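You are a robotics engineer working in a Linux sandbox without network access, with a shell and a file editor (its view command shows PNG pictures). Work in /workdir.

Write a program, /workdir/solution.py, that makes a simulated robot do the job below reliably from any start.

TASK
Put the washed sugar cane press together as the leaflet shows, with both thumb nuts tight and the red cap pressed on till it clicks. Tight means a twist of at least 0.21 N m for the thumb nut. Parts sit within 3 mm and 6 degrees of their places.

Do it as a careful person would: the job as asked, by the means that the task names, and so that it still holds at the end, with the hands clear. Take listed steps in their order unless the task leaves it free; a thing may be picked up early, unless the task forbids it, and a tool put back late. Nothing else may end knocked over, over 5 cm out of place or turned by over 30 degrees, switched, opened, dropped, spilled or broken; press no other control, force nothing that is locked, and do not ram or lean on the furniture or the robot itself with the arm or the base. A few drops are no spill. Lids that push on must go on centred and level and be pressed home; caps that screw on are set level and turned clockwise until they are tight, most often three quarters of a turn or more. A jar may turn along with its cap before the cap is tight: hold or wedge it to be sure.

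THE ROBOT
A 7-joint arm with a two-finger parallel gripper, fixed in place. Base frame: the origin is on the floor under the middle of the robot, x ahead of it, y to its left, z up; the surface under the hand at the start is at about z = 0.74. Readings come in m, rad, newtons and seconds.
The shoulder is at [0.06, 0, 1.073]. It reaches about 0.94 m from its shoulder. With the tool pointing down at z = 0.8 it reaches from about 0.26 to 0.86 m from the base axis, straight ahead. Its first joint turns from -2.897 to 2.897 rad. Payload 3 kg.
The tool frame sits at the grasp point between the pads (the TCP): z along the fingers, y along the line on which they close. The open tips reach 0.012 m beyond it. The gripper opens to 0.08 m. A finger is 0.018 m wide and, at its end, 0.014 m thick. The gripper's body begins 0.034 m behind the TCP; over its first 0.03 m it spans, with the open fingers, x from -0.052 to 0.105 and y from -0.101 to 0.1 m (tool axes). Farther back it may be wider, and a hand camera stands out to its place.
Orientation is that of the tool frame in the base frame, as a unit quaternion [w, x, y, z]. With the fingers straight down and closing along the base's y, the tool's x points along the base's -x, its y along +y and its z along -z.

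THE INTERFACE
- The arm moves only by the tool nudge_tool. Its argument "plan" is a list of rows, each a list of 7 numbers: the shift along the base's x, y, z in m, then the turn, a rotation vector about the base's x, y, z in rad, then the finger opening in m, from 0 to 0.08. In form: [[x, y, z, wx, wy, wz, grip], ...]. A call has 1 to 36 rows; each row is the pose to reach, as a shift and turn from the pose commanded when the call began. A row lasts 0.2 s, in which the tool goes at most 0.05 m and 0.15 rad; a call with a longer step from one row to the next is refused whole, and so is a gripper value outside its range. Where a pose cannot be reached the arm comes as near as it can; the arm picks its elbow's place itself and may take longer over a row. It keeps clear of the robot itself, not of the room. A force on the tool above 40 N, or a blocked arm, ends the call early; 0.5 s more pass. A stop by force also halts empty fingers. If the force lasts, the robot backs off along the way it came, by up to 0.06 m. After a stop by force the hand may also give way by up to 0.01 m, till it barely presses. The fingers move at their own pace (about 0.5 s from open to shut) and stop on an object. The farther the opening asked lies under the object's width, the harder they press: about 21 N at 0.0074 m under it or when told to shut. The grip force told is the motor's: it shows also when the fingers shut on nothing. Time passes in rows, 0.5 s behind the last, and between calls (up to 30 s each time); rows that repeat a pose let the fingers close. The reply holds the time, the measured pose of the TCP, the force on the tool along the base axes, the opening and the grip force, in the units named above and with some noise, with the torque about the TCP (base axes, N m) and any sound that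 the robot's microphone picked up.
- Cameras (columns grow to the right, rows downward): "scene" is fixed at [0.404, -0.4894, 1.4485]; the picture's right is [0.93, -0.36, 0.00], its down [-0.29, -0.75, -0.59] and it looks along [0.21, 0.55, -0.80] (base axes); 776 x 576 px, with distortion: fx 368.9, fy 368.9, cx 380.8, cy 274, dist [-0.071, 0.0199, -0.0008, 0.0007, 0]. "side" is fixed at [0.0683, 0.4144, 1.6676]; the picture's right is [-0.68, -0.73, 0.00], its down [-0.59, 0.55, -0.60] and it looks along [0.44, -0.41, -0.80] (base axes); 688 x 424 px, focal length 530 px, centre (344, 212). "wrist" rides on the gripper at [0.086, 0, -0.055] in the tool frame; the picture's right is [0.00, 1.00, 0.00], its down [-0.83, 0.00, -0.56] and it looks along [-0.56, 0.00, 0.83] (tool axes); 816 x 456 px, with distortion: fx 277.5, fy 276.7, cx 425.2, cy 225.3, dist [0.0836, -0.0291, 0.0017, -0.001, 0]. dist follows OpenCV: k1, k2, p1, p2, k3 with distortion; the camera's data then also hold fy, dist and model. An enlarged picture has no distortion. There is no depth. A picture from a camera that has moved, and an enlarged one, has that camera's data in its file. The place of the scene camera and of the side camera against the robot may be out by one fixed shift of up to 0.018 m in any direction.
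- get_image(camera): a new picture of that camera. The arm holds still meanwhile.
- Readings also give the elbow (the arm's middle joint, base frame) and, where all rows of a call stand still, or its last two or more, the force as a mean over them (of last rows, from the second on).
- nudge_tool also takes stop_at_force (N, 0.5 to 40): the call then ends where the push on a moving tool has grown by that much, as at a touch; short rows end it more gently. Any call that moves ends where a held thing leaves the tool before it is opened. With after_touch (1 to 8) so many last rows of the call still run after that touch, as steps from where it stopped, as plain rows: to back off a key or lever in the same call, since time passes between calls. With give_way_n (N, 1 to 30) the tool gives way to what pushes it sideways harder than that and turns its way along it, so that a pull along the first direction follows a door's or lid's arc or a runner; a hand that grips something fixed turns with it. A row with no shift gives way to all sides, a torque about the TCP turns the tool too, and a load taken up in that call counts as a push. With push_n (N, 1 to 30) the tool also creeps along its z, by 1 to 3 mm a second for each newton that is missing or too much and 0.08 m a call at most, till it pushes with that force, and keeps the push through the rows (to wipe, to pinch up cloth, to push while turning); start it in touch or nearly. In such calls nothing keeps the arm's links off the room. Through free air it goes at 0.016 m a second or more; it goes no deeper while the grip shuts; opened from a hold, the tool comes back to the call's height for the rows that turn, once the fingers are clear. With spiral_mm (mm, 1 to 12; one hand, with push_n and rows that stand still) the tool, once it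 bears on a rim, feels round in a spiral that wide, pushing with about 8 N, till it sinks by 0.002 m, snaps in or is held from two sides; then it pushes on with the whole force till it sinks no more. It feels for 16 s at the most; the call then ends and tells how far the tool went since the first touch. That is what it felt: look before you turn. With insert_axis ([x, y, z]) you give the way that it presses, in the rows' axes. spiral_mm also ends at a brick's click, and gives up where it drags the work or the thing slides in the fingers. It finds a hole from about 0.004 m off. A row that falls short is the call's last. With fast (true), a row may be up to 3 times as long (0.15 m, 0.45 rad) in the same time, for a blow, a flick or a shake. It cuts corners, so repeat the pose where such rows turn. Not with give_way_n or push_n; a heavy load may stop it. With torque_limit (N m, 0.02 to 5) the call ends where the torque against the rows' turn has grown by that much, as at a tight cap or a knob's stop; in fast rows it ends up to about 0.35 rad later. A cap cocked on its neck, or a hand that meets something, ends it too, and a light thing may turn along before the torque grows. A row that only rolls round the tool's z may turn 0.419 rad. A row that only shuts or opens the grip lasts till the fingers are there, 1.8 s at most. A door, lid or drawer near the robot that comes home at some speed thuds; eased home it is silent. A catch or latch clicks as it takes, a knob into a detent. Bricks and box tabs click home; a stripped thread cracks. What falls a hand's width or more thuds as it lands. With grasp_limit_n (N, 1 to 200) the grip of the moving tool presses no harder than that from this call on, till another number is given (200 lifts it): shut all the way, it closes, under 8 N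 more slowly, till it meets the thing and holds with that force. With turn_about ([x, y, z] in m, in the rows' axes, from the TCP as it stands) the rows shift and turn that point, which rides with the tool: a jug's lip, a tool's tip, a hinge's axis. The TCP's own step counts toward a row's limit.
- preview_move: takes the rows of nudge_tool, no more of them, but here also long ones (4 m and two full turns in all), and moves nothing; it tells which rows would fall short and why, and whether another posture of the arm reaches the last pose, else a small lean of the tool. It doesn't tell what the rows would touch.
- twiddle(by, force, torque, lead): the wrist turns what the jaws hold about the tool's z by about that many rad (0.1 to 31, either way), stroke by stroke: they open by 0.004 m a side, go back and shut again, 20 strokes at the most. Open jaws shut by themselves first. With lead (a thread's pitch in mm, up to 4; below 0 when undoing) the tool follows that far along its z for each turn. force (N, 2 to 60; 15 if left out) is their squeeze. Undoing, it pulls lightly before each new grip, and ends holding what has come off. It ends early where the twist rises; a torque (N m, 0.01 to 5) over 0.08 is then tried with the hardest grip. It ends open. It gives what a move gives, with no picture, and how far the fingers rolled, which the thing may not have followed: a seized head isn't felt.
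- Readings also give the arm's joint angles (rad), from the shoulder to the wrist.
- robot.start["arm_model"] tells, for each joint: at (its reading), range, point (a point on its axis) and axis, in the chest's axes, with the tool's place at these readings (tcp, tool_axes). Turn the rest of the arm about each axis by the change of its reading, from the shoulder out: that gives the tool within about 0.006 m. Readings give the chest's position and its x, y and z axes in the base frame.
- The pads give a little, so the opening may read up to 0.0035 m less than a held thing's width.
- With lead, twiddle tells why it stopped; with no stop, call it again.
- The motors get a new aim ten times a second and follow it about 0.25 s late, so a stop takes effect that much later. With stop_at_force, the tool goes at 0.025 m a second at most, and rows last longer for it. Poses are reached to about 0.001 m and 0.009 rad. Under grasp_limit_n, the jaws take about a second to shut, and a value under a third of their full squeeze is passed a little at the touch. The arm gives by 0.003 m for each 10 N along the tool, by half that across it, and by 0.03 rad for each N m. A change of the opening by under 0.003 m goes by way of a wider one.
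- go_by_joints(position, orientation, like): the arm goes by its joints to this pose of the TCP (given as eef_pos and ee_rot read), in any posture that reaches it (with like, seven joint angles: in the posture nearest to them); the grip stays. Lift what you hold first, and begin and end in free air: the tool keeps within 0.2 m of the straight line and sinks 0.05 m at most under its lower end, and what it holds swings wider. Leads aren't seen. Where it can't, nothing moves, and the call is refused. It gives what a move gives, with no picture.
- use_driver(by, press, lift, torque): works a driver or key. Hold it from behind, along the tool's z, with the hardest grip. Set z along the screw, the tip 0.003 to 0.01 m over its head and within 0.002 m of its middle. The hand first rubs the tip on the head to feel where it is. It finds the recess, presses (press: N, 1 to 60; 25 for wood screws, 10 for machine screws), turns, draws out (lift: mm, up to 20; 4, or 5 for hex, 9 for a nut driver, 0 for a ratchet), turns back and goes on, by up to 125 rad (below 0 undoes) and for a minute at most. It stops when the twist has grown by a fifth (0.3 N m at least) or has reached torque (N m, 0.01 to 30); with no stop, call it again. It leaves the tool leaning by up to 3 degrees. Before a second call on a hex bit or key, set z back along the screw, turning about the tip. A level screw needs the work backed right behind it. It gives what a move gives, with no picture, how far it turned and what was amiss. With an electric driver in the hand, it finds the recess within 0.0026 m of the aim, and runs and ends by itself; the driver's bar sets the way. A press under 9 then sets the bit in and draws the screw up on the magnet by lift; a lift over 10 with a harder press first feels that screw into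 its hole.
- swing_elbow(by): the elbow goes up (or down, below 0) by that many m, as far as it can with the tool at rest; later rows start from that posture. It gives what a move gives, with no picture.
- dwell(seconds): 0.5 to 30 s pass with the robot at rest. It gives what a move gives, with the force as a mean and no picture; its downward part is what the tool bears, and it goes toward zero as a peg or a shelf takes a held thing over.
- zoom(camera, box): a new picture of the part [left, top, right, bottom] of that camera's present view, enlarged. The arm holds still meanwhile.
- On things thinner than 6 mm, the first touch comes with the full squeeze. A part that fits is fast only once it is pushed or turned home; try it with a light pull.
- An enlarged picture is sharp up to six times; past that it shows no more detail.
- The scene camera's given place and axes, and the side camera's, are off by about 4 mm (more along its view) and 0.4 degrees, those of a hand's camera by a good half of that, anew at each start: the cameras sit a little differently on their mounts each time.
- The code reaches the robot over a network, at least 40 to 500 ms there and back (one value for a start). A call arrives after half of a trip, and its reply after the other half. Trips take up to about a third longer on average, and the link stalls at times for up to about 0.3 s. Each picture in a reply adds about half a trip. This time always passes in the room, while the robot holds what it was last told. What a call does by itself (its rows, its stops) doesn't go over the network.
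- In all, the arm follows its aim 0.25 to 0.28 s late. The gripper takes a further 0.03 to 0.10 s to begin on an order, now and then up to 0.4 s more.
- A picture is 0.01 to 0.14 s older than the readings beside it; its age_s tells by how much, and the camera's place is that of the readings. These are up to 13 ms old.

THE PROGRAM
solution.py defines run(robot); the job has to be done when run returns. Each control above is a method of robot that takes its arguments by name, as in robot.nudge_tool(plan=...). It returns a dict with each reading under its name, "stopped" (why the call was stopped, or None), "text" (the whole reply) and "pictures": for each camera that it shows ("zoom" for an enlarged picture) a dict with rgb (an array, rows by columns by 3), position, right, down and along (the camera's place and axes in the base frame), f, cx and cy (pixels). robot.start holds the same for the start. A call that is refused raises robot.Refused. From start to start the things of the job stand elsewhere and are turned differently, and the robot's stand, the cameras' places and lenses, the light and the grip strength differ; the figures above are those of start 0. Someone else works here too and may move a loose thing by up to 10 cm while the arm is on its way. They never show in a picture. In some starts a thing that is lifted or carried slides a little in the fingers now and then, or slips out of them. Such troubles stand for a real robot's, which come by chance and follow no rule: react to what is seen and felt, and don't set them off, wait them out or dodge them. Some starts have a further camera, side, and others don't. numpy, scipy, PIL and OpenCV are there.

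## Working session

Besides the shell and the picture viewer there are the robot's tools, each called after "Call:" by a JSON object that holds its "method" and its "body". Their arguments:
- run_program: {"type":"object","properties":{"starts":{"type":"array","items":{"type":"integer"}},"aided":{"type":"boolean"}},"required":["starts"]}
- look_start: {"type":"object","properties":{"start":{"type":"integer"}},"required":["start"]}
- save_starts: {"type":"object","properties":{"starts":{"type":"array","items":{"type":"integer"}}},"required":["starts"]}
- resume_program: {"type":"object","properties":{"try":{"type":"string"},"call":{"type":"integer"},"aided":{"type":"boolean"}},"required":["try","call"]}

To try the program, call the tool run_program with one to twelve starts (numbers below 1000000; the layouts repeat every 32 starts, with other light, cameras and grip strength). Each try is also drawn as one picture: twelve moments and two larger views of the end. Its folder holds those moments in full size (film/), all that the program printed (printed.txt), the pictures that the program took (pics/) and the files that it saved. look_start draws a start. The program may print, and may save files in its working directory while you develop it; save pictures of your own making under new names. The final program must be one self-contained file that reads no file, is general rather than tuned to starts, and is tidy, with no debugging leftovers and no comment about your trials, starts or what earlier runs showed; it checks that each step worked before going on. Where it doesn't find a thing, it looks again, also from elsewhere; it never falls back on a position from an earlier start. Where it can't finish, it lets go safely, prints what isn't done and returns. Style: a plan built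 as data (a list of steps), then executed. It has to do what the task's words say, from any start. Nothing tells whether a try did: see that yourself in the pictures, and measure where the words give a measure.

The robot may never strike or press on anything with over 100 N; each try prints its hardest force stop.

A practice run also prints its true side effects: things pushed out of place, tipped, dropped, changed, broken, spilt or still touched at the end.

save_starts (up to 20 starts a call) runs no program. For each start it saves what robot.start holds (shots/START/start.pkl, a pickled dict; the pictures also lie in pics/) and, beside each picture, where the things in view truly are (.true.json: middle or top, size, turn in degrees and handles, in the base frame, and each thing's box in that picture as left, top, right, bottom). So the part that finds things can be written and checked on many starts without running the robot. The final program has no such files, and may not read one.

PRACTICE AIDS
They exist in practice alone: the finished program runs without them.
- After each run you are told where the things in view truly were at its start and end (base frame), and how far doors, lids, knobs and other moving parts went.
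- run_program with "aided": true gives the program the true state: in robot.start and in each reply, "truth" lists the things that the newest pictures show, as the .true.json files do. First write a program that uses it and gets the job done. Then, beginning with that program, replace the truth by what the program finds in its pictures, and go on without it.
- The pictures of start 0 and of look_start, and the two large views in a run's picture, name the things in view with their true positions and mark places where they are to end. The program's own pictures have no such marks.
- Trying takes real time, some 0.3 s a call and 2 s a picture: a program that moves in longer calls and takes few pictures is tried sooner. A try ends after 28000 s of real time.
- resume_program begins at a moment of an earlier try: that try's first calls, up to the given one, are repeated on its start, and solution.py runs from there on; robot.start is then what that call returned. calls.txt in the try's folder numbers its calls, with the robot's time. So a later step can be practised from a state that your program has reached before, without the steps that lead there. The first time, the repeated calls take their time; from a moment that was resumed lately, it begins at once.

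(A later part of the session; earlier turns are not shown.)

```bash
cd /workdir && cat src/p5_plan.py
```

```text
# ---------------------------------------------------------------- planning motions

CRUISE = 146.0    # the grasp point's height at which empty fingers pass over all loose parts
MARGIN = 18.0     # kept round the hand and its load on the way
STEEPEST = 52 * DEG
LEANS = (*range(-45, 50, 5), *range(50, 311, 10))    # of the hand against a part's axis, in degrees
ON_SIDE = (90, -90, 102, -102)
AS_IT_LIES = None
FLAT_TOPPED = ("bushing", "nut", "gear", "cap")


@dataclass
class Grip:
    tool: np.ndarray          # the tool's pose in the part's frame
    width: float              # 0 for shut fingers that only push
    opening: float
    cost: float = 0.0


@dataclass
class Move:
    thing: Thing
    grip: Grip
    place: np.ndarray = None  # where the thing is to be left; None if it is kept for its seat


def hover(tool):
    return above(tool, max(CRUISE - tool[2, 3], 60))


def clears_table(tool, opening):
    return tilt(tool @ DOWN) < STEEPEST and lowest(fingers(opening), tool) > 1 and lowest(PALM, tool) > 4


@cache
def holds(kind, straight):
    """The ways to have a part between the pads; if straight, only those along its axis."""
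    shape, found = SHAPES[kind], []
    for lean, spin in product((0,) if straight else LEANS, shape.spins):
        axes = turn(z=spin * DEG) @ turn(y=-lean * DEG) @ DOWN
        for (index, (x, y, z, width)), back in product(enumerate(shape.stations), (0,) if straight else (0, 3, 6, 9)):
            tool = shift(x, y, z) @ axes @ shift(z=-back)
            aside, _, depth, _ = inv(tool) @ (x, y, np.clip(z, 4, shape.height - 4), 1)
            if z == shape.stations[0][2] if straight else abs(aside) < 8.5 and depth < 11.8:
                cost = (y / 22) ** 2 + 0.2 * index + (0 if straight else 0.15 * back + (depth / 8) ** 2)
                found.append(Grip(tool, width, width, cost))
    if shape.round and shape.height < 30 and not straight:
        for spin, side, back in product(shape.spins, (90, -90), (0, 5, 10, 14)):
            tool = upright(0, 0, spin * DEG, shape.height / 2) @ turn(x=side * DEG) @ shift(z=-back)
            found.append(Grip(tool, shape.height, shape.height, 0.2 * back))
    return found


def leavings(thing, grip, opening, tilts):
    """The poses in which a grip can leave a thing on the table, tilted so about the closing line."""
    for angle in tilts:
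        if angle is AS_IT_LIES:
            rest = pose(axes=thing.place[:3, :3])
        elif abs(grip[2, 1]) < 0.5:
            rest = turn(y=angle * DEG) @ turn(z=90 * DEG - heading(grip[:3, 1]))
        else:
            continue
        rest = above(rest, -lowest(thing.shape.solids, rest))
        rest = above(rest, 0 if angle == 0 else np.clip(1.5 - lowest(fingers(opening), rest @ grip), 0, 4))
        if clears_table(rest @ grip, opening):
            yield rest


def limbs(tool):
    """Balls along the wrist, the forearm and the link on their left: middles and radii.

    These swing round the tool's axis, and the less foreseeably the less the wrist is bent.
    """
    axis, middle = tool[:3, 2], wrist(tool)
    head = tool[:3, 3] - 207 * axis
    along, length = unit(middle - SHOULDER), min(norm(middle - SHOULDER), 719)
    part = (327 ** 2 - 393 ** 2 + length ** 2) / (2 * length)
    elbow = SHOULDER + part * along + np.sqrt(max(327 ** 2 - part ** 2, 0)) * unit((0, 0, 1) - along * along[2])
    ahead, left = unit(head - middle), unit(np.cross(head - middle, axis))
    forearm = turn(*12 * DEG * turn(z=azimuth(tool))[:3, 1])[:3, :3] @ unit(middle - elbow)
    spread = np.interp(forearm @ ahead, (-0.25, 0.25, 0.8), (150, 28, 15)) * DEG
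    swings = np.arctan2(forearm @ left, max(forearm @ ahead, 0.1)) + spread * np.linspace(-1, 1, 5)[:, None]
    middles = head - 88 * (np.cos(swings) * ahead + np.sin(swings) * left)
    hubs = middles + 80 * (np.cos(swings) * left - np.sin(swings) * ahead)
    balls = [[head], *np.linspace(middles, elbow, 8), *np.linspace(hubs, (middles + elbow) / 2, 4)]
    return np.vstack(balls), np.repeat((62, 46), (41, 20))


class Room:
    """The things that the hand has to keep clear of, and the poses at which it has come to grief."""

    def __init__(self, things, shunned=(), least=1.5):
        self.things, self.shunned = things, shunned
        self.least = least    # the least clearance at which a grip is tried
        self.cloud = np.vstack([thing.cloud for thing in things])
        self.tree = KDTree(self.cloud[::3])

    @property
    def loose(self):
        return [thing for thing in self.things if thing.shape.stations and not thing.fixed]

    def without(self, *things):
        return Room([other for other in self.things if other not in things], self.shunned, self.least)

    def near(self, solids, place):
        """How near these solids, set at a place, come to any thing, up to 30 mm."""
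        x, y, z = carry(inv(place), self.cloud[self.cloud[:, 2] > lowest(solids, place) - 30]).T
        nearest = 30.0
        for solid in solids:
            close = (z > solid[5] - nearest) & (z < solid[6] + nearest) \
                & (abs(x - solid[0]) < solid[2] + solid[4] + nearest) & (abs(y - solid[1]) < solid[3] + solid[4] + nearest)
            nearest = outside(solid, np.column_stack([x[close], y[close], z[close]])).min(initial=nearest)
            if nearest < -1:
                break
        return nearest

    def clearance(self, tool, opening):
        balls, radii = limbs(tool)
        arm = np.min(np.minimum(self.tree.query(balls, distance_upper_bound=100)[0], balls[:, 2]) - radii)
        return min(self.near(PALM + fingers(opening), tool), arm)

    def admits(self, tool, opening):
        """The clearance of a hand that comes straight down to a pose; below 0 if it cannot."""
        if not clears_table(tool, opening) or not all(reachable(above(tool, up)) for up in (0, 60, 120)) \
                or any(apart(tool, bad) < 12 and norm(turn_between(tool, bad)) < 12 * DEG for bad in self.shunned):
            return -1.0
        room = 30.0
        while room > min(self.least, 0) and tool[2, 3] < 215:
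            here = self.clearance(tool, opening)
            room, tool = min(room, here), above(tool, max(here, 6))
        return room

    def raised(self, tool, opening, load=None, floor=0.0):
        """The pose, lifted until the hand and its load are clear. load is (shape, pose in the tool)."""
        while tool[2, 3] < 450:
            room = min(self.clearance(tool, opening), lowest(PALM + fingers(opening), tool) + 6)
            if load:
                solids, place = load[0].solids, tool @ load[1]
                room = min(room, self.near(solids, place), lowest(solids, place) + 6)
            if (lack := max(MARGIN - room, floor - tool[2, 3])) <= 0:
                break
            tool = above(tool, max(lack, 6))
        return tool

    def route(self, start, end, opening, load=None, floor=0.0):
        """Poses from start to end that rise no more than needed."""
        path = [self.raised(tool, opening, load, floor) for tool in (start, *between(start, end))]
        heights, steps = np.array([tool[2, 3] for tool in path]), np.arange(len(path))
        heights = (heights - 22 * np.maximum(abs(steps - steps[:, None]) - 1, 0)).max(axis=1)
        path = [within_reach(above(tool, height - tool[2, 3])) for tool, height in zip(path, heights)]
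        return [path[0], *path, path[-1], end, end]

    def grips(self, thing, straight, serves, enough):
        """The ways to grip a thing where it lies, the best first."""
        choices, others, itself, found = [], self.without(thing), Room([thing]), []
        for hold in holds(thing.kind, straight):
            tool = thing.place @ hold.tool
            slant, askew = np.arccos(np.clip(-tool[2, 2], -1, 1)), abs(tool[2, 1])
            if slant < STEEPEST and askew < 0.45 and clears_table(tool, hold.width) and reachable(tool):
                choices.append((hold.cost + slant / (15 * DEG) + 8 * askew + awkward(tool), tool, hold))
        for cost, tool, hold in sorted(choices, key=lambda choice: choice[0]):
            if sum(each.cost < cost + 1.5 for each in found) >= enough:
                break
            if not serves(hold.tool) or others.near(PALM, tool) < 1.5 \
                    or itself.near(PALM + fingers(hold.width + 4), tool) < 0.5:
                continue
            for play in (18, 8, 5):
                opening = min(hold.width + play, 80)
                if (room := others.admits(tool, opening)) > self.least \
                        and all(itself.near(fingers(opening), above(tool, up)) > 1 for up in (0, 10, 20)):
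                    found.append(Grip(hold.tool, hold.width, opening, cost + 14 / (room + 1.5 - self.least) + 10 / play))
        return sorted(found, key=lambda grip: grip.cost)

    def best_place(self, places, grip, opening):
        """Of the places for a part, the one that a hand with this grip serves best."""
        def cost(place):
            return awkward(place @ grip) + 20 / max(self.admits(place @ grip, opening) + 1, 0.1)
        return min(places, key=cost)

    def parking(self, thing, grip, rest, spots, suits):
        """A free place on the table where a thing can be left by this grip and that suits the next one."""
        others = self.without(thing)
        size = norm(carry(rest, thing.shape.cloud)[:, :2], axis=1).max()
        free = np.min([other.distance(spots + (0, 0, z)) for other in others.things for z in (5, 50)], axis=0) - size
        costs = norm(spots - thing.place[:3, 3], axis=1) + 6 * np.maximum(45 - free, 0)
        for index in [index for index in np.argsort(costs) if free[index] > -0.4 * size][:200:5]:
            places = [upright(*spots[index][:2], yaw) @ rest for yaw in np.arange(0, 360, 20) * DEG]
            places.sort(key=lambda place: awkward(place @ grip.tool))
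            places = (place for place in places[:12] if others.near(thing.shape.solids, place) > 14
                      and others.admits(place @ grip.tool, grip.opening) > 8)
            for place in islice(places, 0, 6, 2):
                if suits(*others.beside(thing, come_to_rest(thing.shape, place))):
                    return place
        return None

    def beside(self, thing, place):
        """This room with such a thing at a place, and that thing."""
        moved = Thing(thing.kind, place)
        return Room([*self.things, moved], self.shunned), moved


def direct(room, thing, seats, enough=3):
    """The grips along a thing's axis that also serve one of the seats, if any are given."""
    return room.grips(thing, True, lambda grip: not seats or any(reachable(seat @ grip) for seat in seats), enough)


def regrips(room, thing, tilts, enough=4):
    """The grips by which a thing can be left on the table at one of these tilts."""
    return room.grips(thing, False, lambda grip: any(True for _ in leavings(thing, grip, 40, tilts)), enough)


def stages(thing):
    """The tilts at which a thing may be left on its way to standing, the nearest to that first."""
    found = [sorted({0, thing.shape.steady, -thing.shape.steady}, key=abs)]
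    if tilt(thing.place) > 30 * DEG:
        found += [ON_SIDE] * thing.shape.round + [(AS_IT_LIES,)]
    return found


def detour(room, thing, seats, spots):
    """A move that stands a thing where it can be gripped along its axis, or that lays it ready for that."""
    earlier = []
    for tilts in stages(thing):
        def suits(*moved):
            return regrips(*moved, earlier, 1) if earlier else direct(*moved, seats, 1)

        for grip in regrips(room, thing, tilts)[:4]:
            for rest in islice(leavings(thing, grip.tool, grip.opening, tilts), 1):
                if (place := room.parking(thing, grip, rest, spots, suits)) is not None:
                    return Move(thing, grip, place)
        earlier += tilts
    return None


def grippable(room, thing):
    return bool(direct(room, thing, [], 1) or regrips(room, thing, [*chain(*stages(thing))], 1))


def pushes(thing):
    """Where shut fingers can push a thing from behind: the tool's pose, the way and a cost."""
    cloud = thing.cloud
    along = heading(thing.place[:3, 0 if abs(thing.place[2, 2]) > 0.7 else 2])
    for quarter, askew in product(range(4), (0, 5, -5)) if cloud[:, 2].min() < 5 else ():
        angle = along + (90 * quarter + askew) * DEG
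        way = turn(z=angle)[:3, 0]
        behind = thing.middle + (((cloud - thing.middle) @ way).min() - 20) * way
        for side, lean in product((90, -90), range(-35, 36, 5)):
            tool = upright(*behind[:2], angle + side * DEG) @ turn(y=lean * DEG) @ DOWN
            yield above(tool, 4 - lowest(fingers(0), tool)), way, abs(askew) / 3


def drags(thing):
    """The same for fingers that bear on a flat thing's top and take it along."""
    flat = thing.kind in FLAT_TOPPED and abs(thing.place[2, 2]) > 0.99
    for spin, lean in product(range(0, 360, 15), range(-30, 31, 10)) if flat else ():
        tool = (upright(*thing.middle[:2], spin * DEG, thing.cloud[:, 2].max()) @ turn(y=lean * DEG) @ DOWN
                @ shift(9 * np.sign(lean), 0, -12))
        for angle in range(0, 360, 30):
            yield tool, turn(z=angle * DEG)[:3, 0], abs(lean) / 10


def shove(room, thing):
    """A move that slides a thing with shut fingers to where it can be gripped."""
    others, moves, tried = room.without(thing), [], set()
    for tool, way, cost in chain(drags(thing), pushes(thing)):
        least = others.admits(tool, 0)
        for far in range(15, 261, 15) if least > 1.5 else ():
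            place = pose(far * way) @ thing.place
            least = min(least, others.near(thing.shape.solids, above(place, 3)) + 1.5)
            if least < 1.5 or (least := min(least, others.admits(pose(far * way) @ tool, 0))) < 1.5:
                break
            if far > 25:
                moves.append((far // 60, cost + 40 / least + awkward(tool) - far / 15, tool, place))
            if far > 1.5 * thing.shape.size + 50:
                break
    for _, cost, tool, place in sorted(moves, key=lambda move: move[:2]):
        short = pose(-0.15 * (place - thing.place)[:3, 3]) @ place
        if place.tobytes() not in tried and grippable(*others.beside(thing, short)):
            return Move(thing, Grip(inv(thing.place) @ tool, 0, 0, cost), place)
        tried.add(place.tobytes())
    return None


def make_way(room, thing, spots):
    """A move that takes a loose part out of the way of the hand."""
    neighbours = [other for other in room.without(thing).loose if other.distance(thing.cloud).min() < 110]
    if neighbours and grippable(room.without(*neighbours), thing):
        neighbours.sort(key=lambda other: (not grippable(room.without(other), thing), other.distance(thing.cloud).min()))
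        for other in neighbours:
            if move := detour(room, other, [], spots[thing.distance(spots) > 115 + 2 * other.shape.size]):
                return move
    return None


def look_ahead(room, thing, seat, spots):
    """A move that takes a loose part from where this thing, once in its seat, would hem it in."""
    seated = Thing(thing.kind, seat)
    later = Room([seated, *(other for other in room.things if other.fixed)], least=5)

    def aside(points):
        return seated.distance(points * (1, 1, 0) + (0, 0, seat[2, 3] + 4))

    for other in room.without(thing).loose if seated.cloud[:, 2].max() > 125 else ():
        if aside(other.cloud).min() < 110 and not direct(later, other, [], 1):
            if move := (detour(room, other, [], spots[aside(spots) > 190])
                        or not grippable(later, other) and shove(room, other)):
                return move
    return None


def next_move(room, thing, seats, spots):
    """What to do next to get a thing into a grip that serves one of its seats."""
    if move := look_ahead(room, thing, seats[0], spots):
        return move
    for grip in direct(room, thing, seats):
        return Move(thing, grip)
    if move := (detour(room, thing, seats, spots) or make_way(room, thing, spots) or shove(room, thing)
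                or detour(Room(room.things, room.shunned, -0.5), thing, seats, spots)):
        return move
    raise Trouble(f"the hand finds no way to grip the {thing.kind}")
```

```bash
cd /workdir && cat src/p3_detect.py; cat t22.py; cat st.py
```

```text
# ---------------------------------------------------------------- finding things

CELL = 3.0
BENCH = (-276, 400, -585, 585)    # the part of the table that is searched, in the press's frame
FAMILIES = (("carton",), ("leaflet",), ("holder",), ("plate",), ("crank",), ("gear",), ("cap",),
            ("bushing", "nut"), ("strainer",), ("short roller", "long roller"))
SEARCHES = [*((family, SHAPES[family[0]].tint, 0.33) for family in FAMILIES),
            (("bushing", "nut"), "any", 0.42)]    # kinds, colour and least mark; glare may bleach brass


def attitudes(shape):
    """The ways in which a thing may be turned after a fall."""
    notch = np.clip(5.5 / shape.size, 5 * DEG, 18 * DEG)
    tip = max(notch, 9 * DEG)
    for lean in np.linspace(0, shape.topple * DEG, round(shape.topple * DEG / tip) + 1):
        bearings = np.linspace(0, 2 * np.pi, int(2 * np.pi * np.sin(lean) / tip) + 1, endpoint=False)
        for bearing, yaw in product(bearings, np.arange(0, shape.period or notch, notch)):
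            for rest in shape.rests if shape.topple < 90 else shape.rests[:1]:
                yield turn(*lean * turn(z=bearing)[:2, 0]) @ turn(z=yaw) @ pose(axes=rest[:3, :3])


class Chart:
    """A piece of the table seen from above, put together from views."""

    def __init__(self, frame, bounds, views):
        self.frame, self.views = frame, views
        x, y = np.meshgrid(np.arange(*bounds[:2], CELL), np.arange(*bounds[2:], CELL))
        self.cells = np.dstack([x, y, 0 * x])
        self.tints = [self.classify(view) for view in views]

    def points(self, z):
        return carry(self.frame, self.cells + (0, 0, z))

    def classify(self, view):
        """Masks of a view's colours, judged against the table's colour."""
        image = np.log(cv2.GaussianBlur(view.rgb.astype(np.float32), (0, 0), 0.7) + 8)
        green = (image[..., 1] - image[..., 0] > 0.11) & (image[..., 1] - image[..., 2] > 0.03)
        ground = carry(self.frame, np.dstack(np.meshgrid(span(220, 10) - 50, span(580, 10), [0])))
        seen = look_up(image, view.project(ground))[view.shows(ground)]
        r, g, b = cv2.split(image - np.median(seen, axis=0).astype(np.float32) if len(seen) else image)
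        red = r - g > 0.6
        gold = (g - b > 0.2) & ~green
        plain = ~(red | gold | green)
        busy = norm(np.concatenate(view.slopes(1.0), axis=2), axis=2) > 7
        steel = plain & ((2 * g - b - r < -0.065) | busy)
        return {"green": green, "red": red, "gold": gold, "dark": plain & (g < -0.6), "steel": steel,
                "any": ~plain | busy}

    def tint(self, name, z):
        """How much of a colour each cell shows at a height, over all views that see it."""
        total, weight, points = 0.0, 1e-3, self.points(z)
        for view, masks in zip(self.views, self.tints):
            pixels = view.project(points)
            sharpness = (400 / norm(points - view.eye, axis=2)) ** 2
            total = total + sharpness * look_up(masks[name] * view.clear, pixels)
            weight = weight + sharpness * look_up(view.clear, pixels)
        return (total / weight).astype(np.float32)

    def matches(self, evidence, marks, yaws, taken, count):
        """The poses at which the marks, turned by one of yaws, cover most and their surroundings least."""
        half = int(norm(marks[:, :2], axis=1).max() / CELL) + 5
        fits = []
        for yaw in yaws:
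            inner = np.zeros((2 * half + 1,) * 2, np.float32)
            inner[tuple(np.round(carry(turn(z=yaw), marks)[:, 1::-1] / CELL + half).astype(int).T)] = 1
            inner = cv2.morphologyEx(inner, cv2.MORPH_CLOSE, np.ones((3, 3) if half < 40 else (7, 7)))
            outer = cv2.dilate(inner, np.ones((3, 3)), iterations=3) - inner
            fits.append(cv2.filter2D(evidence, -1, inner / inner.sum() - 0.8 * outer / outer.sum(),
                                     borderType=cv2.BORDER_REPLICATE))
        best, which = np.max(fits, axis=0) * ~taken, np.argmax(fits, axis=0)
        found = []
        while len(found) < count and best.max() > 0.15:
            cell = np.unravel_index(best.argmax(), best.shape)
            found.append((best[cell], self.frame @ upright(*self.cells[cell][:2], yaws[which[cell]])))
            best[norm(self.cells - self.cells[cell], axis=2) < max(22, half)] = 0
        return found

    def offers(self, kinds, known, count, tint):
        """For each likely spot, a (mark, thing) of each of these kinds that look alike."""
        shape, offers = SHAPES[kinds[0]], []
        for rest in shape.rests:
            cloud, level = carry(rest, shape.cloud), carry(rest, np.array([[0, 0, shape.level]]))[0, 2]
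            cloud = cloud[abs(cloud[:, 2] - level) < 45]
            size = norm(cloud[:, :2], axis=1).max()
            step, notch = max(2.0, size / 40), max(5 / size, 3 * DEG)
            period = shape.period if abs(rest[2, 2]) > 0.99 else 2 * np.pi
            yaws = span(min(period / 2, shape.swing), notch) if period > 1 else [0.0]
            turns = [turn(z=yaw + flip) for yaw in span(min(period / 2, 4 * notch), notch)
                     for flip in ((0, np.pi) if np.ptp(yaws) > 4 else (0,))]
            taken = np.any([(thing.distance(self.points(level)) < 8) | (thing.distance(self.points(3)) < 6)
                            for thing in known], axis=0)
            evidence = self.tint(tint, level)
            for colour, start in self.matches(evidence, cloud, yaws, taken, count + (2 if size > 90 else 10)):
                places = grid_of(start @ rest, start, span(5 * step, step), span(size / 6 + 3 * step, step), turns=turns)
                offers.append([])
                for kind in kinds:
                    place = places[rank(SHAPES[kind], places, self.views, step).argmax()]
                    place = refine(SHAPES[kind], place, self.views, (3, 3, 0, 0, 0, 0.05 * (period > 0)),
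                                   (3, 2.5, 2, 2), place @ inv(rest))[0]
                    mark = rank(SHAPES[kind], place[None], self.views, 1.0)[0] + 0.3 * colour
                    offers[-1].append((mark, Thing(kind, place)))
        return offers

    def search(self, wanted, known):
        """Finds up to so many things of each kind, clear of those that are known."""
        found = []
        for family, tint, least in SEARCHES:
            lacking = wanted - Counter(thing.kind for thing in found)
            kinds = [kind for kind in family if lacking[kind]]
            count, chosen = sum(lacking[kind] for kind in kinds), []
            offers = self.offers(kinds, known + found, count, tint) if kinds else []
            for offer in sorted(offers, key=lambda offer: -max(mark for mark, _ in offer)):
                mark, thing = max(offer, key=lambda each: each[0])
                others = known + found + [each[0][1] for each in chosen]
                free = all((other.distance(thing.cloud) < 1).mean() < 0.12 for other in others)
                trace_offer(offer, free)  #D
                if free and mark > least and len(chosen) < count:
                    chosen.append(offer)
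            chosen.sort(key=lambda offer: offer[-1][0] - offer[0][0])
            found += [offer[0 if index < lacking[kinds[0]] else -1][1] for index, offer in enumerate(chosen)]
        return found

    def relief(self, known, border):
        """The height of the upright things among the known, on these cells and a border of more cells."""
        rows, columns = (np.arange(-border, count + border) * CELL for count in self.cells.shape[:2])
        points = carry(self.frame, np.dstack(np.meshgrid(columns, rows, [0])) + self.cells[0, 0])
        heights = np.zeros(points.shape[:2], np.float32)
        for thing in (thing for thing in known if tilt(thing.place) < 10 * DEG):
            x, y, _ = np.moveaxis(carry(inv(thing.place), points), -1, 0)
            for solid in thing.shape.solids:
                heights = np.maximum(heights, (beside(solid, x, y) < -1) * (thing.place[2, 3] + solid[6]))
        return heights

    def landings(self, shape, known):
        """Stacks of the poses in which a fallen thing may rest on the table, on the press or sunk in a hole."""
        border = int(shape.size / CELL) + 1
        ground, (rows, columns) = self.relief(known, border), self.cells.shape[:2]
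        skip = 1 + (shape.size > 65)
        for attitude in attitudes(shape):
            cloud = carry(attitude, shape.cloud - shape.middle)
            below = np.full((2 * border + 1,) * 2, np.inf)
            np.minimum.at(below, tuple(np.round(cloud[:, 1::-1] / CELL + border).astype(int).T), cloud[:, 2])
            z = reduce(np.maximum, (ground[i:i + rows:skip, j:j + columns:skip] - below[i, j]
                                    for i, j in np.argwhere(below < np.inf)))
            middles = np.dstack([self.cells[::skip, ::skip, :2], z]).reshape(-1, 3)
            if tilt(attitude) < 40 * DEG:
                perched = middles[middles[:, 2] + below.min() > 48]
                middles = np.vstack([middles, *(perched - (0, 0, down) for down in (5, 10, 15))])
            places = np.repeat([attitude @ shift(*-shape.middle)], len(middles), axis=0)
            places[:, :3, 3] += middles
            yield self.frame @ places

    def coloured(self, shape, places):
        """The share of a thing's surface that shows its colour, at each of the places."""
        probes = carry(places, 0.8 * (shape.cloud[::len(shape.cloud) // 12] - shape.middle) + shape.middle)
        return np.mean([look_up(masks[shape.tint] * view.clear, view.project(probes)).mean(axis=1)
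                        for view, masks in zip(self.views, self.tints)], axis=0)

    def hunt(self, kind, known):
        """The likeliest pose of a thing that may lie any way up, as (mark, thing)."""
        shape, likely = SHAPES[kind], []
        for places in self.landings(shape, known):
            colours = self.coloured(shape, places)
            likeliest = (colours > max(0.4, colours.max() - 0.35)).nonzero()
            places, colours = places[likeliest], colours[likeliest]
            tiles = (places[:, :2, 3] - places[:, :2, 3].min(axis=0, initial=9999)) // 90 @ (1, 100)
            for tile in np.unique(tiles):
                members = np.flatnonzero(tiles == tile)
                marks = rank(shape, places[members], self.views, CELL + shape.size / 50, most=70) + 0.3 * colours[members]
                likely += [(marks[i], places[members[i]].copy()) for i in np.argsort(-marks)[:3]]
        starts = []
        for _, place in sorted(likely, key=lambda each: -each[0]):
            near = [other for other in starts if norm(carry(place - other, shape.middle[None])) < 8]
            if len(starts) < 48 and len(near) < 24 and sum(place[:3, 2] @ other[:3, 2] > 0.9 for other in near) < 2:
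                starts.append(place)
        if not starts:
            return 0.0, None
        fits = sorted((self.fitted(kind, start, known) for start in starts), key=lambda fit: -fit[0])
        fits += [self.fitted(kind, fits[0][1].place @ twin, known) for twin in shape.twins]
        trace_hunt(self, [None] + fits, known)  #D
        mark, thing = max(fits, key=lambda fit: fit[0])
        for floor in (0, FLOOR):
            rest = come_to_rest(shape, thing.place, floor)
            if norm(carry(rest - thing.place, shape.cloud), axis=1).max() < 3:
                thing.place = rest
        return mark, thing

    def fitted(self, kind, start, known):
        """A thing fitted freely to the views, as (mark, thing). The mark is 0 where a known thing is."""
        shape = SHAPES[kind]
        thing = Thing(kind, refine(shape, start, self.views, (3, 3, 3, 0.2, 0.2, 0.1 * bool(shape.period)),
                                   (4, 3, 2, 1.5, 1, 0.7, 0.5), start @ shift(*shape.middle), screens_of(known))[0])
        free = all(norm(other.middle - thing.middle) > 9 for other in known)
        return credit(thing, known, self.views) if free else 0.0, thing


def spot_press(view):
    """The likeliest pose of the press in a view, by its green rim and sockets, with a mark up to 1."""
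    chart = Chart(np.eye(4), (-100, 1000, -750, 950), [view])
    green, best = chart.tint("green", 50), (0.0, None)
    cells = np.dstack(np.meshgrid(span(135, CELL), span(135, CELL), [0]))
    for yaw in np.arange(0, 360, 6) * DEG:
        x, y, _ = np.moveaxis(carry(turn(z=-yaw), cells), -1, 0)
        edge = beside(slab(*TRAY, 0, 0), x, y)
        socket = np.min([np.hypot(x - at[0], y - at[1]) for at in SOCKETS], axis=0)
        zones = (0.6, (edge < 1) & (edge > -6)), (0.4, socket < 17), (-1.0, (edge < -12) & (socket > 25))
        fit = cv2.filter2D(green, -1, sum(weight * zone / zone.sum() for weight, zone in zones))
        if fit.max() > best[0]:
            best = fit.max(), upright(*chart.cells[np.unravel_index(fit.argmax(), fit.shape)][:2], yaw)
    return best


def calibrate(press, views):
    """From views all round the press: its pose, the camera's true place on its mount, and the support."""
    shape = SHAPES["press"]
    places = grid_of(press, press, span(34, 2), span(34, 2), turns=[turn(z=yaw) for yaw in span(6 * DEG, 3 * DEG)])
    fits = [best_fit(shape, places, [view], 2, (8, 8, 8, 0.01, 0.01, 0.05)) for view in views]
    rows = np.vstack([support ** 2 * np.hstack([np.eye(3, 2), -view.pose[:3, :3], fit[:3, 3:]])
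                      for view, (fit, support) in zip(views, fits)])
    x, y, *offset = np.linalg.lstsq(rows[:, :5], rows[:, 5], rcond=None)[0]
    press = upright(x, y, heading(sum(support ** 2 * fit[:3, 0] for fit, support in fits)))
    for view in views:
        view.pose = view.pose @ shift(*offset)
    press, support, change = refine(shape, press, views, (5, 5, 0, 0, 0, 0.05),
                                    (2, 1.5, 1, 0.7, 0.5, 0.5, 0.4, 0.35), mount_slack=(4, 4, 4, 0.006, 0.006, 0.006))
    log('calib', np.array([s for _, s in fits]), ps(press), support, (shift(*offset) @ change)[:3, 3], 1000 * turn_between(np.eye(4), change))  #D
    return press, inv(views[0].reported) @ views[0].pose @ change, support
import sys
from st import *
from t12 import mkview
PIN=Shape([rod(5.9,104,115),rod(4,115,125)],[ring(3.5,124.6),ring(5.3,114.6)],smooth=(0,1))
PIN2=Shape([rod(4,115,125)],[ring(3.5,124.6)],smooth=(0,))
END=Shape([rod(5.9,100,107)],[ring(5.3,106.6)])
rows=[]
for f in sorted(glob.glob('runs/01[89]_*/fit*.pkl')+glob.glob('runs/02[12]_*/fit*.pkl')):
    d=pickle.load(open(f,'rb'))
    if d['name']!='inspect' or 'roller' not in d['kind']: continue
    v=mkview(d); p=d['place']
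    def sup(sh): return refine(sh,p,[v],(0.7,0.7,0.7,0,0,0),(1.0,0.7,0.5,0.4))[1]
    def rk(sh): return rank(sh,grid_of(p,p,span(1,.5),span(1,.5),span(1,1)),[v],0.5).max()
    rows.append((d['kind'][:5],tilt(p)>1,sup(PIN),sup(PIN2),sup(END),rk(PIN),rk(PIN2),rk(END),f[5:-4],len(sighted(PIN2,p,v))))
pickle.dump(rows,open('tmp/pin.pkl','wb'))
for kind in ('short','long '):
  for lying in (False,True):
    r=[x for x in rows if x[0]==kind and x[1]==lying]; a=np.array([x[2:8] for x in r])
    print(kind,'lying' if lying else 'standing',len(r)); print(np.percentile(a,[0,3,50,97,100],axis=0).round(2))
    k=np.argsort(a[:,4]); k=k[::-1] if kind=='short' else k
    print([(r[i][8],round(a[i,4],2),r[i][9]) for i in k[:4]])
from t10 import *
def state(run,s,n=None):
    fs=sorted(glob.glob(f'runs/{run}_start{s}/survey*.pkl'),key=lambda f:int(f.split('survey')[1][:-4])); d=pickle.load(open(fs[-1] if n is None else fs[n-1],'rb'))
    return [Thing(*t) for t in d['things']],d['press']
def why(room,tool,op): return [(t.kind,round(Room([t]).near(fingers(op),tool)),round(Room([t]).near(PALM,tool)),round(Room([t]).clearance(tool,op))) for t in room.things if Room([t]).clearance(tool,op)<3]
```

```bash
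cd /workdir && cat src/p1_geometry.py
```

```text
"""Put the sugar cane press together as its leaflet shows.

The job is the list PLAN. Every part is found with the hand camera, measured again in the
fingers, set in its seat under force control and checked there before the next one is taken.

Lengths are in mm and angles in rad; z counts from the table top. A pose is a 4 x 4 matrix.
"""
from collections import Counter
from contextlib import contextmanager, suppress
from dataclasses import dataclass, field
from functools import cache, cached_property, reduce
from itertools import chain, islice, product

import cv2
import numpy as np
from numpy.linalg import inv, norm
from scipy.spatial import KDTree
from scipy.spatial.transform import Rotation

DEG = np.pi / 180
TABLE = np.array([0.0, 0.0, 740.0])
SHOULDER = np.array([60.0, 0.0, 333.0])


class Trouble(Exception):
    """A step went wrong in a way that another attempt may mend."""


# ---------------------------------------------------------------- poses

def pose(place=(0, 0, 0), axes=None):
    matrix = np.eye(4)
    matrix[:3, 3] = place
    if axes is not None:
        matrix[:3, :3] = axes
    return matrix


def shift(x=0.0, y=0.0, z=0.0):
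    return pose((x, y, z))


def turn(x=0.0, y=0.0, z=0.0):
    return pose(axes=cv2.Rodrigues(np.array([x, y, z], float))[0])


def twist(six):
    return shift(*six[:3]) @ turn(*six[3:])


def upright(x, y, yaw=0.0, z=0.0):
    return shift(x, y, z) @ turn(z=yaw)


def above(place, height):
    return shift(z=height) @ place


def carry(matrix, points):
    """The points, moved by one pose or by each of a stack of poses."""
    return points @ np.swapaxes(matrix[..., :3, :3], -1, -2) + matrix[..., None, :3, 3]


def turn_between(start, end):
    return Rotation.from_matrix(end[:3, :3] @ start[:3, :3].T).as_rotvec()


def heading(vector):
    return np.arctan2(vector[1], vector[0])


def wrap(angle, period=2 * np.pi):
    return (angle + period / 2) % period - period / 2


def tilt(matrix):
    return np.arccos(np.clip(matrix[2, 2], -1, 1))


def apart(one, other):
    """The distance of two poses in plan view."""
    return norm(one[:2, 3] - other[:2, 3])


def unit(vectors):
    return vectors / (norm(vectors, axis=-1, keepdims=True) + 1e-12)


# ---------------------------------------------------------------- shapes

def line(start, end, step=1.5):
    """Points along an edge, each followed by the edge's direction."""
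    start, end = np.array(start, float), np.array(end, float)
    count = max(1, round(norm(end - start) / step))
    points = start + np.outer((np.arange(count) + 0.5) / count, end - start)
    return np.hstack([points, np.tile(unit(end - start), (count, 1))])


def loop(corners, z, step=1.5):
    corners = [(x, y, z) for x, y in corners]
    return np.vstack([line(a, b, step) for a, b in zip(corners, corners[1:] + corners[:1])])


def ring(radius, z, x=0.0, y=0.0):
    angle = np.linspace(0, 2 * np.pi, int(np.clip(4 * radius, 24, 72)), endpoint=False)
    cos, sin = np.cos(angle), np.sin(angle)
    return np.column_stack([x + radius * cos, y + radius * sin, z + 0 * cos, -sin, cos, 0 * cos])


def rectangle(x0, x1, y0, y1):
    return [(x0, y0), (x1, y0), (x1, y1), (x0, y1)]


def hexagon(flats, phase=0.0):
    angles = phase + np.arange(6) * 60 * DEG
    return [(flats / 3 ** 0.5 * np.cos(a), flats / 3 ** 0.5 * np.sin(a)) for a in angles]


def teeth(flank, z):
    """The flanks and tips of the twelve teeth of a gear, from the corners of one flank."""
    corners = [(x, y, z) for x, y in flank] + [(x, -y, z) for x, y in flank[::-1]]
    tooth = np.vstack([line(a, b, 2) for a, b in zip(corners, corners[1:])])
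    return np.vstack([(tooth.reshape(-1, 3) @ turn(z=k * 30 * DEG)[:3, :3]).reshape(-1, 6)
                      for k in range(12)])


def rod(radius, bottom, top, x=0.0, y=0.0):
    """A solid is (x, y, half length, half width, rounding radius, bottom, top)."""
    return (x, y, 0, 0, radius, bottom, top)


def slab(x0, x1, y0, y1, bottom, top):
    return ((x0 + x1) / 2, (y0 + y1) / 2, (x1 - x0) / 2, (y1 - y0) / 2, 0, bottom, top)


def beside(solid, x, y):
    """How far points lie outside a solid's outline in plan view (below 0: inside)."""
    u, v = abs(x - solid[0]) - solid[2], abs(y - solid[1]) - solid[3]
    return np.hypot(np.maximum(u, 0), np.maximum(v, 0)) + np.minimum(np.maximum(u, v), 0) - solid[4]


def outside(solid, points):
    """How far points lie outside a solid (below 0: inside)."""
    u = beside(solid, points[..., 0], points[..., 1])
    v = np.maximum(solid[5] - points[..., 2], points[..., 2] - solid[6])
    return np.hypot(np.maximum(u, 0), np.maximum(v, 0)) + np.minimum(np.maximum(u, v), 0)


def lowest(solids, place):
    """The height of the lowest corner of these solids."""
    x, y, long, wide, radius, bottom, top = np.array(solids).T
    up = place[2, :3]
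    return place[2, 3] + np.min(x * up[0] + y * up[1] - long * abs(up[0]) - wide * abs(up[1])
                                - radius * norm(up[:2]) + np.minimum(bottom * up[2], top * up[2]))


def surface(solid):
    """Points spread over a solid's faces."""
    x, y, long, wide, radius, bottom, top = solid
    step = max(4.5, max(long, wide) / 14)
    axes = [np.linspace(-half, half, int(2 * half / step) + 2)
            for half in (long + radius, wide + radius, (top - bottom) / 2)]
    cube = np.stack(np.meshgrid(*axes, indexing="ij"), axis=-1)
    shell = np.ones(cube.shape[:3], bool)
    shell[1:-1, 1:-1, 1:-1] = False
    points = cube[shell]
    if radius:
        points[:, :2] = unit(points[:, :2]) * abs(points[:, :2]).max(axis=1, keepdims=True)
    return points + (x, y, (top + bottom) / 2)


def hidden(points, eye, solids, skin):
    """Which points the solids, made thinner by skin, hide from the eye."""
    steps = np.cumsum(np.linspace(0.8, 6, 24))
    rays = points[:, None] + unit(eye - points)[:, None] * steps[:, None]
    covered = np.zeros(len(points), bool)
    for solid in solids:
        level = (rays[..., 2] > solid[5] + skin / 3) & (rays[..., 2] < solid[6] - skin)
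        covered |= (level & (beside(solid, rays[..., 0], rays[..., 1]) < -skin)).any(axis=1)
    return covered


@dataclass
class Shape:
    """What a kind of thing looks like, how much room it takes and how it is gripped."""
    solids: list
    edges: list = field(default_factory=list)
    smooth: tuple = ()        # the solids whose round sides show as outlines
    period: float = 0.0       # the turn after which it looks the same; 0 if it is round
    swing: float = np.pi      # how far it may be turned against the press
    tint: str = "steel"
    level: float = 10.0       # the height at which it shows that tint best
    rests: tuple = (np.eye(4),)               # the usual ways for it to lie on the table, upright first
    topple: float = 180.0     # how far from these it may come to lie after a fall, in degrees
    twins: tuple = ()         # turns after which only a close look tells it from how it was
    steady: float = 15.0      # the tilt from which it still falls back on its foot, in degrees
    stations: tuple = ()      # where it is gripped: the grasp point and the width there, the usual one first
    spins: tuple = tuple(range(0, 360, 10))   # the hand's headings that suit it, in degrees

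    @cached_property
    def height(self):
        return max(solid[6] for solid in self.solids)

    @cached_property
    def round(self):
        return self.period < 1

    @cached_property
    def cloud(self):
        return np.vstack([surface(solid) for solid in self.solids])

    @cached_property
    def middle(self):
        return (self.cloud.min(axis=0) + self.cloud.max(axis=0)) / 2

    @cached_property
    def size(self):
        return norm(self.cloud - self.middle, axis=1).max()

    @cached_property
    def core(self):
        """The part of it that a close look takes in."""
        return self.cloud[abs(self.cloud[:, 0]) < 45]

    def outline(self, eye):
        """The edges in sight of an eye, all in the thing's own frame."""
        found = list(self.edges)
        for x, y, _, _, radius, bottom, top in (self.solids[i] for i in self.smooth):
            away = eye[:2] - (x, y)
            if norm(away) > 2 * radius:
                for side in (1, -1):
                    angle = heading(away) + side * np.arccos(radius / norm(away))
                    foot = (x + radius * np.cos(angle), y + radius * np.sin(angle))
                    found.append(line((*foot, bottom + 1), (*foot, top - 1)))
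        found = np.vstack(found)
        return found[~hidden(found[:, :3], eye, self.solids, 1.1)]


def come_to_rest(shape, place, floor=0.0):
    """Where a thing that is a little tilted comes to stand or lie."""
    axis, middle = place[:3, 2], place @ shift(*shape.middle)
    level = unit(axis * ((0, 0, 1) if abs(axis[2]) > 0.7 else (1, 1, 0)))
    place = pose(middle[:3, 3], turn(*np.cross(axis, level))[:3, :3] @ place[:3, :3]) @ shift(*-shape.middle)
    return above(place, floor - lowest(shape.solids, place))


def block(long, wide, high, **more):
    corners = rectangle(-long / 2, long / 2, -wide / 2, wide / 2)
    edges = [loop(corners, 0, 8), loop(corners, high, 8), *(line((*at, 0), (*at, high), 8) for at in corners)]
    return Shape([slab(-long / 2, long / 2, -wide / 2, wide / 2, 0, high)], edges, period=180 * DEG, **more)


def fingers(opening):
    """The hand is described in the tool's frame."""
    half = opening / 2
    return [slab(-wide, wide, *sorted((side * half, side * (half + thick))), back, tip) for side in (1, -1)
            for wide, thick, back, tip in ((9, 14, -5, 12), (9.5, 16.5, -9, -5), (10, 19.5, -14, -9), (10.5, 26, -34, -14))]


MOUNT = pose((85.65, 0, -54.55), np.array([[0, 1, 0], [-0.8269, 0, -0.5623], [-0.5623, 0, 0.8269]]).T)
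PALM = [slab(-23, 23, -102, 101, -50, -34), slab(-32, 32, -103, 103, -105, -50), slab(-52, -30, -19, 19, -97, -42),
        slab(66, 112, -15, 15, -86, -45), slab(30, 66, -15, 15, -105, -66), rod(52, -250, -105)]


def hex_shaft(top):
    return [loop(hexagon(9.0), top, 0.8), loop(hexagon(11.0), top - 1, 0.8),
            *(line((x, y, 87), (x, y, top - 2), 2) for x, y in hexagon(11.0))]


FRONT, LEFT, RIGHT = (-16.1, 0.0), (16.3, 36.0), (16.3, -36.0)
SOCKETS = (FRONT, LEFT, RIGHT)
POSTS = ((0.0, 88.0), (0.0, -88.0))
DRAIN = (-70.0, 0.0)
TRAY = (-99.5, 48.5, -109.5, 109.5)
FLOOR = 40.0
ROLLER_SOLIDS = [rod(7, 0, 18.5), rod(22.3, 18.5, 73.5), rod(7, 73.5, 85.5)]
ROLLER_EDGES = [ring(6.5, 0.5), ring(22, 19), ring(21.8, 73.3)]
BARREL = ((0, 0, 48, 45), (0, 0, 65, 45), (0, 0, 32, 45))
ROLLER_RESTS = (np.eye(4), shift(-46, 0, 22.3) @ turn(y=90 * DEG))

SHAPES = {
    "press": Shape(
        [slab(*TRAY, 0, FLOOR), rod(23, 40, 51, *DRAIN), slab(-124.5, -99, -5.5, 5.5, 0, 32),
         *(slab(x - 2.5, x + 2.5, *TRAY[2:], 40, 47) for x in (-97, 46)),
         *(slab(*TRAY[:2], y - 2.5, y + 2.5, 40, 47) for y in (-107, 107)),
         slab(-90, -66, -129, 129, 0, 9), slab(16, 40, -129, 129, 0, 9),
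         *(rod(16, 40, 56, *at) for at in SOCKETS), *(rod(8, 40, 121, *at) for at in POSTS),
         *(rod(4, 121, 142.5, *at) for at in POSTS)],
        [*(ring(radius, 56.5, *at) for at in SOCKETS for radius in (11.2, 15.0)),
         ring(18.3, 51.5, *DRAIN), ring(21.9, 51.5, *DRAIN)], period=360 * DEG),
    "leaflet": Shape(
        [slab(0, 306, -210, 210, -4, 0)], [loop(rectangle(0, 306, -210, 210), 0, 8)],
        period=360 * DEG, swing=36 * DEG, level=0, rests=(turn(y=-60 * DEG),)),
    "carton": block(130, 200, 170, tint="gold", level=0),
    "holder": block(70, 240, 21, tint="gold", level=18),
    "strainer": Shape(
        [rod(17, 0, 9), rod(20.9, 9, 22.3)], [ring(20.9, 22.3), ring(19.65, 22.3), ring(20.9, 9), ring(17, 0)],
        smooth=(0, 1), level=18, stations=((0, 0, 24.5, 42), (0, 0, 17, 42), (0, 0, 11, 42))),
    "bushing": Shape(
        [rod(9.8, 0, 14), rod(14, 14, 22)],
        [ring(14, 22), ring(8.25, 22), ring(14, 14), ring(9.8, 1), ring(7.25, 0)],
        smooth=(0, 1), tint="gold", level=17, stations=((0, 0, 27.5, 28), (0, 0, 17, 28), (0, 0, 3, 19.6))),
    "short roller": Shape(
        [*ROLLER_SOLIDS, rod(6.2, 85.5, 107)], [*ROLLER_EDGES, ring(5.3, 106.6)], smooth=(0, 1, 2, 3),
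        level=70, rests=ROLLER_RESTS, steady=0, stations=((0, 0, 99, 11), *BARREL)),
    "long roller": Shape(
        [*ROLLER_SOLIDS, rod(6.2, 85.5, 115), rod(4, 115, 125)], [*ROLLER_EDGES, ring(3.5, 124.6)],
        smooth=(0, 1, 2, 3, 4), level=70, rests=ROLLER_RESTS, steady=0, stations=((0, 0, 102, 11), *BARREL)),
    "short shaft": Shape([rod(6.2, 85.5, 107)], hex_shaft(107), period=60 * DEG),
    "long shaft": Shape([rod(6.2, 85.5, 115), rod(4.6, 115, 125)],
                        [*hex_shaft(115), ring(3.5, 124.6)], period=60 * DEG),
    "plate": Shape(
        [slab(-29, 29, -105, 105, 0, 12)],
        [loop(rectangle(-29, 29, -105, 105), 12, 4), *(ring(7.62, 12, *at) for at in SOCKETS),
         *(ring(4.72, 12, *at) for at in POSTS)],
        period=360 * DEG, tint="green", topple=26, steady=0,
        stations=tuple((0, y, 17, 58) for y in (0, 15, -15, 30, -30)), spins=(90, 270)),
    "nut": Shape(
        [rod(14, 0, 12)],
        [ring(13.35, 12), ring(14.05, 11.2), ring(4.35, 12), ring(14.05, 0), ring(5.4, 0), ring(4.35, 0.8)],
        smooth=(0,), tint="gold", twins=(shift(z=12) @ turn(x=np.pi),),
        stations=((0, 0, 14, 28), (0, 0, 6, 28), (0, 0, -2, 28))),
    "gear": Shape(
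        [rod(27.3, 0, 14)],
        [teeth([(19, 2.4), (22.7, 2.2), (26.9, 0.85)], 13.3), teeth([(19, 1.6), (22.7, 1.4), (25.9, 0.3)], 14),
         loop(hexagon(11.7), 13, 1), loop(hexagon(13.7), 14, 1)],
        period=30 * DEG, tint="dark", topple=70, twins=(turn(z=30 * DEG),),
        stations=((0, 0, 14, 53),), spins=tuple(range(15, 360, 30))),
    "crank": Shape(
        [rod(14, 0, 14), slab(12, 104, -8, 8, 0, 8), rod(11, 8, 62, x=96)],
        [ring(13.45, 14), ring(14.25, 13.2), loop(hexagon(11.9, 30 * DEG), 13, 1), loop(hexagon(13.9, 30 * DEG), 14, 1),
         line((16, 8, 7.5), (84, 8, 7.5), 2), line((16, -8, 7.5), (84, -8, 7.5), 2)],
        smooth=(2,), period=360 * DEG, tint="green", topple=20, steady=10,
        rests=(np.eye(4), shift(z=14) @ turn(x=90 * DEG), shift(z=14) @ turn(x=-90 * DEG)),
        stations=((0, 0, 14, 28), (96, 0, 45, 21)), spins=(0, 10, -10, 20, -20, 160, 200, 90, 270)),
    "cap": Shape(
        [rod(11.9, 0, 16.3)], [ring(8.9, 16.3), ring(11.9, 13.3), ring(11.9, 0), ring(4, 0)],
        smooth=(0,), tint="red", stations=((0, 0, 14, 24), (0, 0, 8, 24), (0, 0, 3, 24))),
}


@dataclass(eq=False)
class Thing:
    kind: str
    place: np.ndarray
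    fixed: bool = False       # the press, and every part once it sits in its seat
    measured: bool = False    # seen from near by since it last moved

    @property
    def shape(self):
        return SHAPES[self.kind]

    @property
    def cloud(self):
        return carry(self.place, self.shape.cloud)

    @property
    def middle(self):
        return carry(self.place, self.shape.middle[None])[0]

    def distance(self, points):
        local = carry(inv(self.place), points)
        return np.min([outside(solid, local) for solid in self.shape.solids], axis=0)
```

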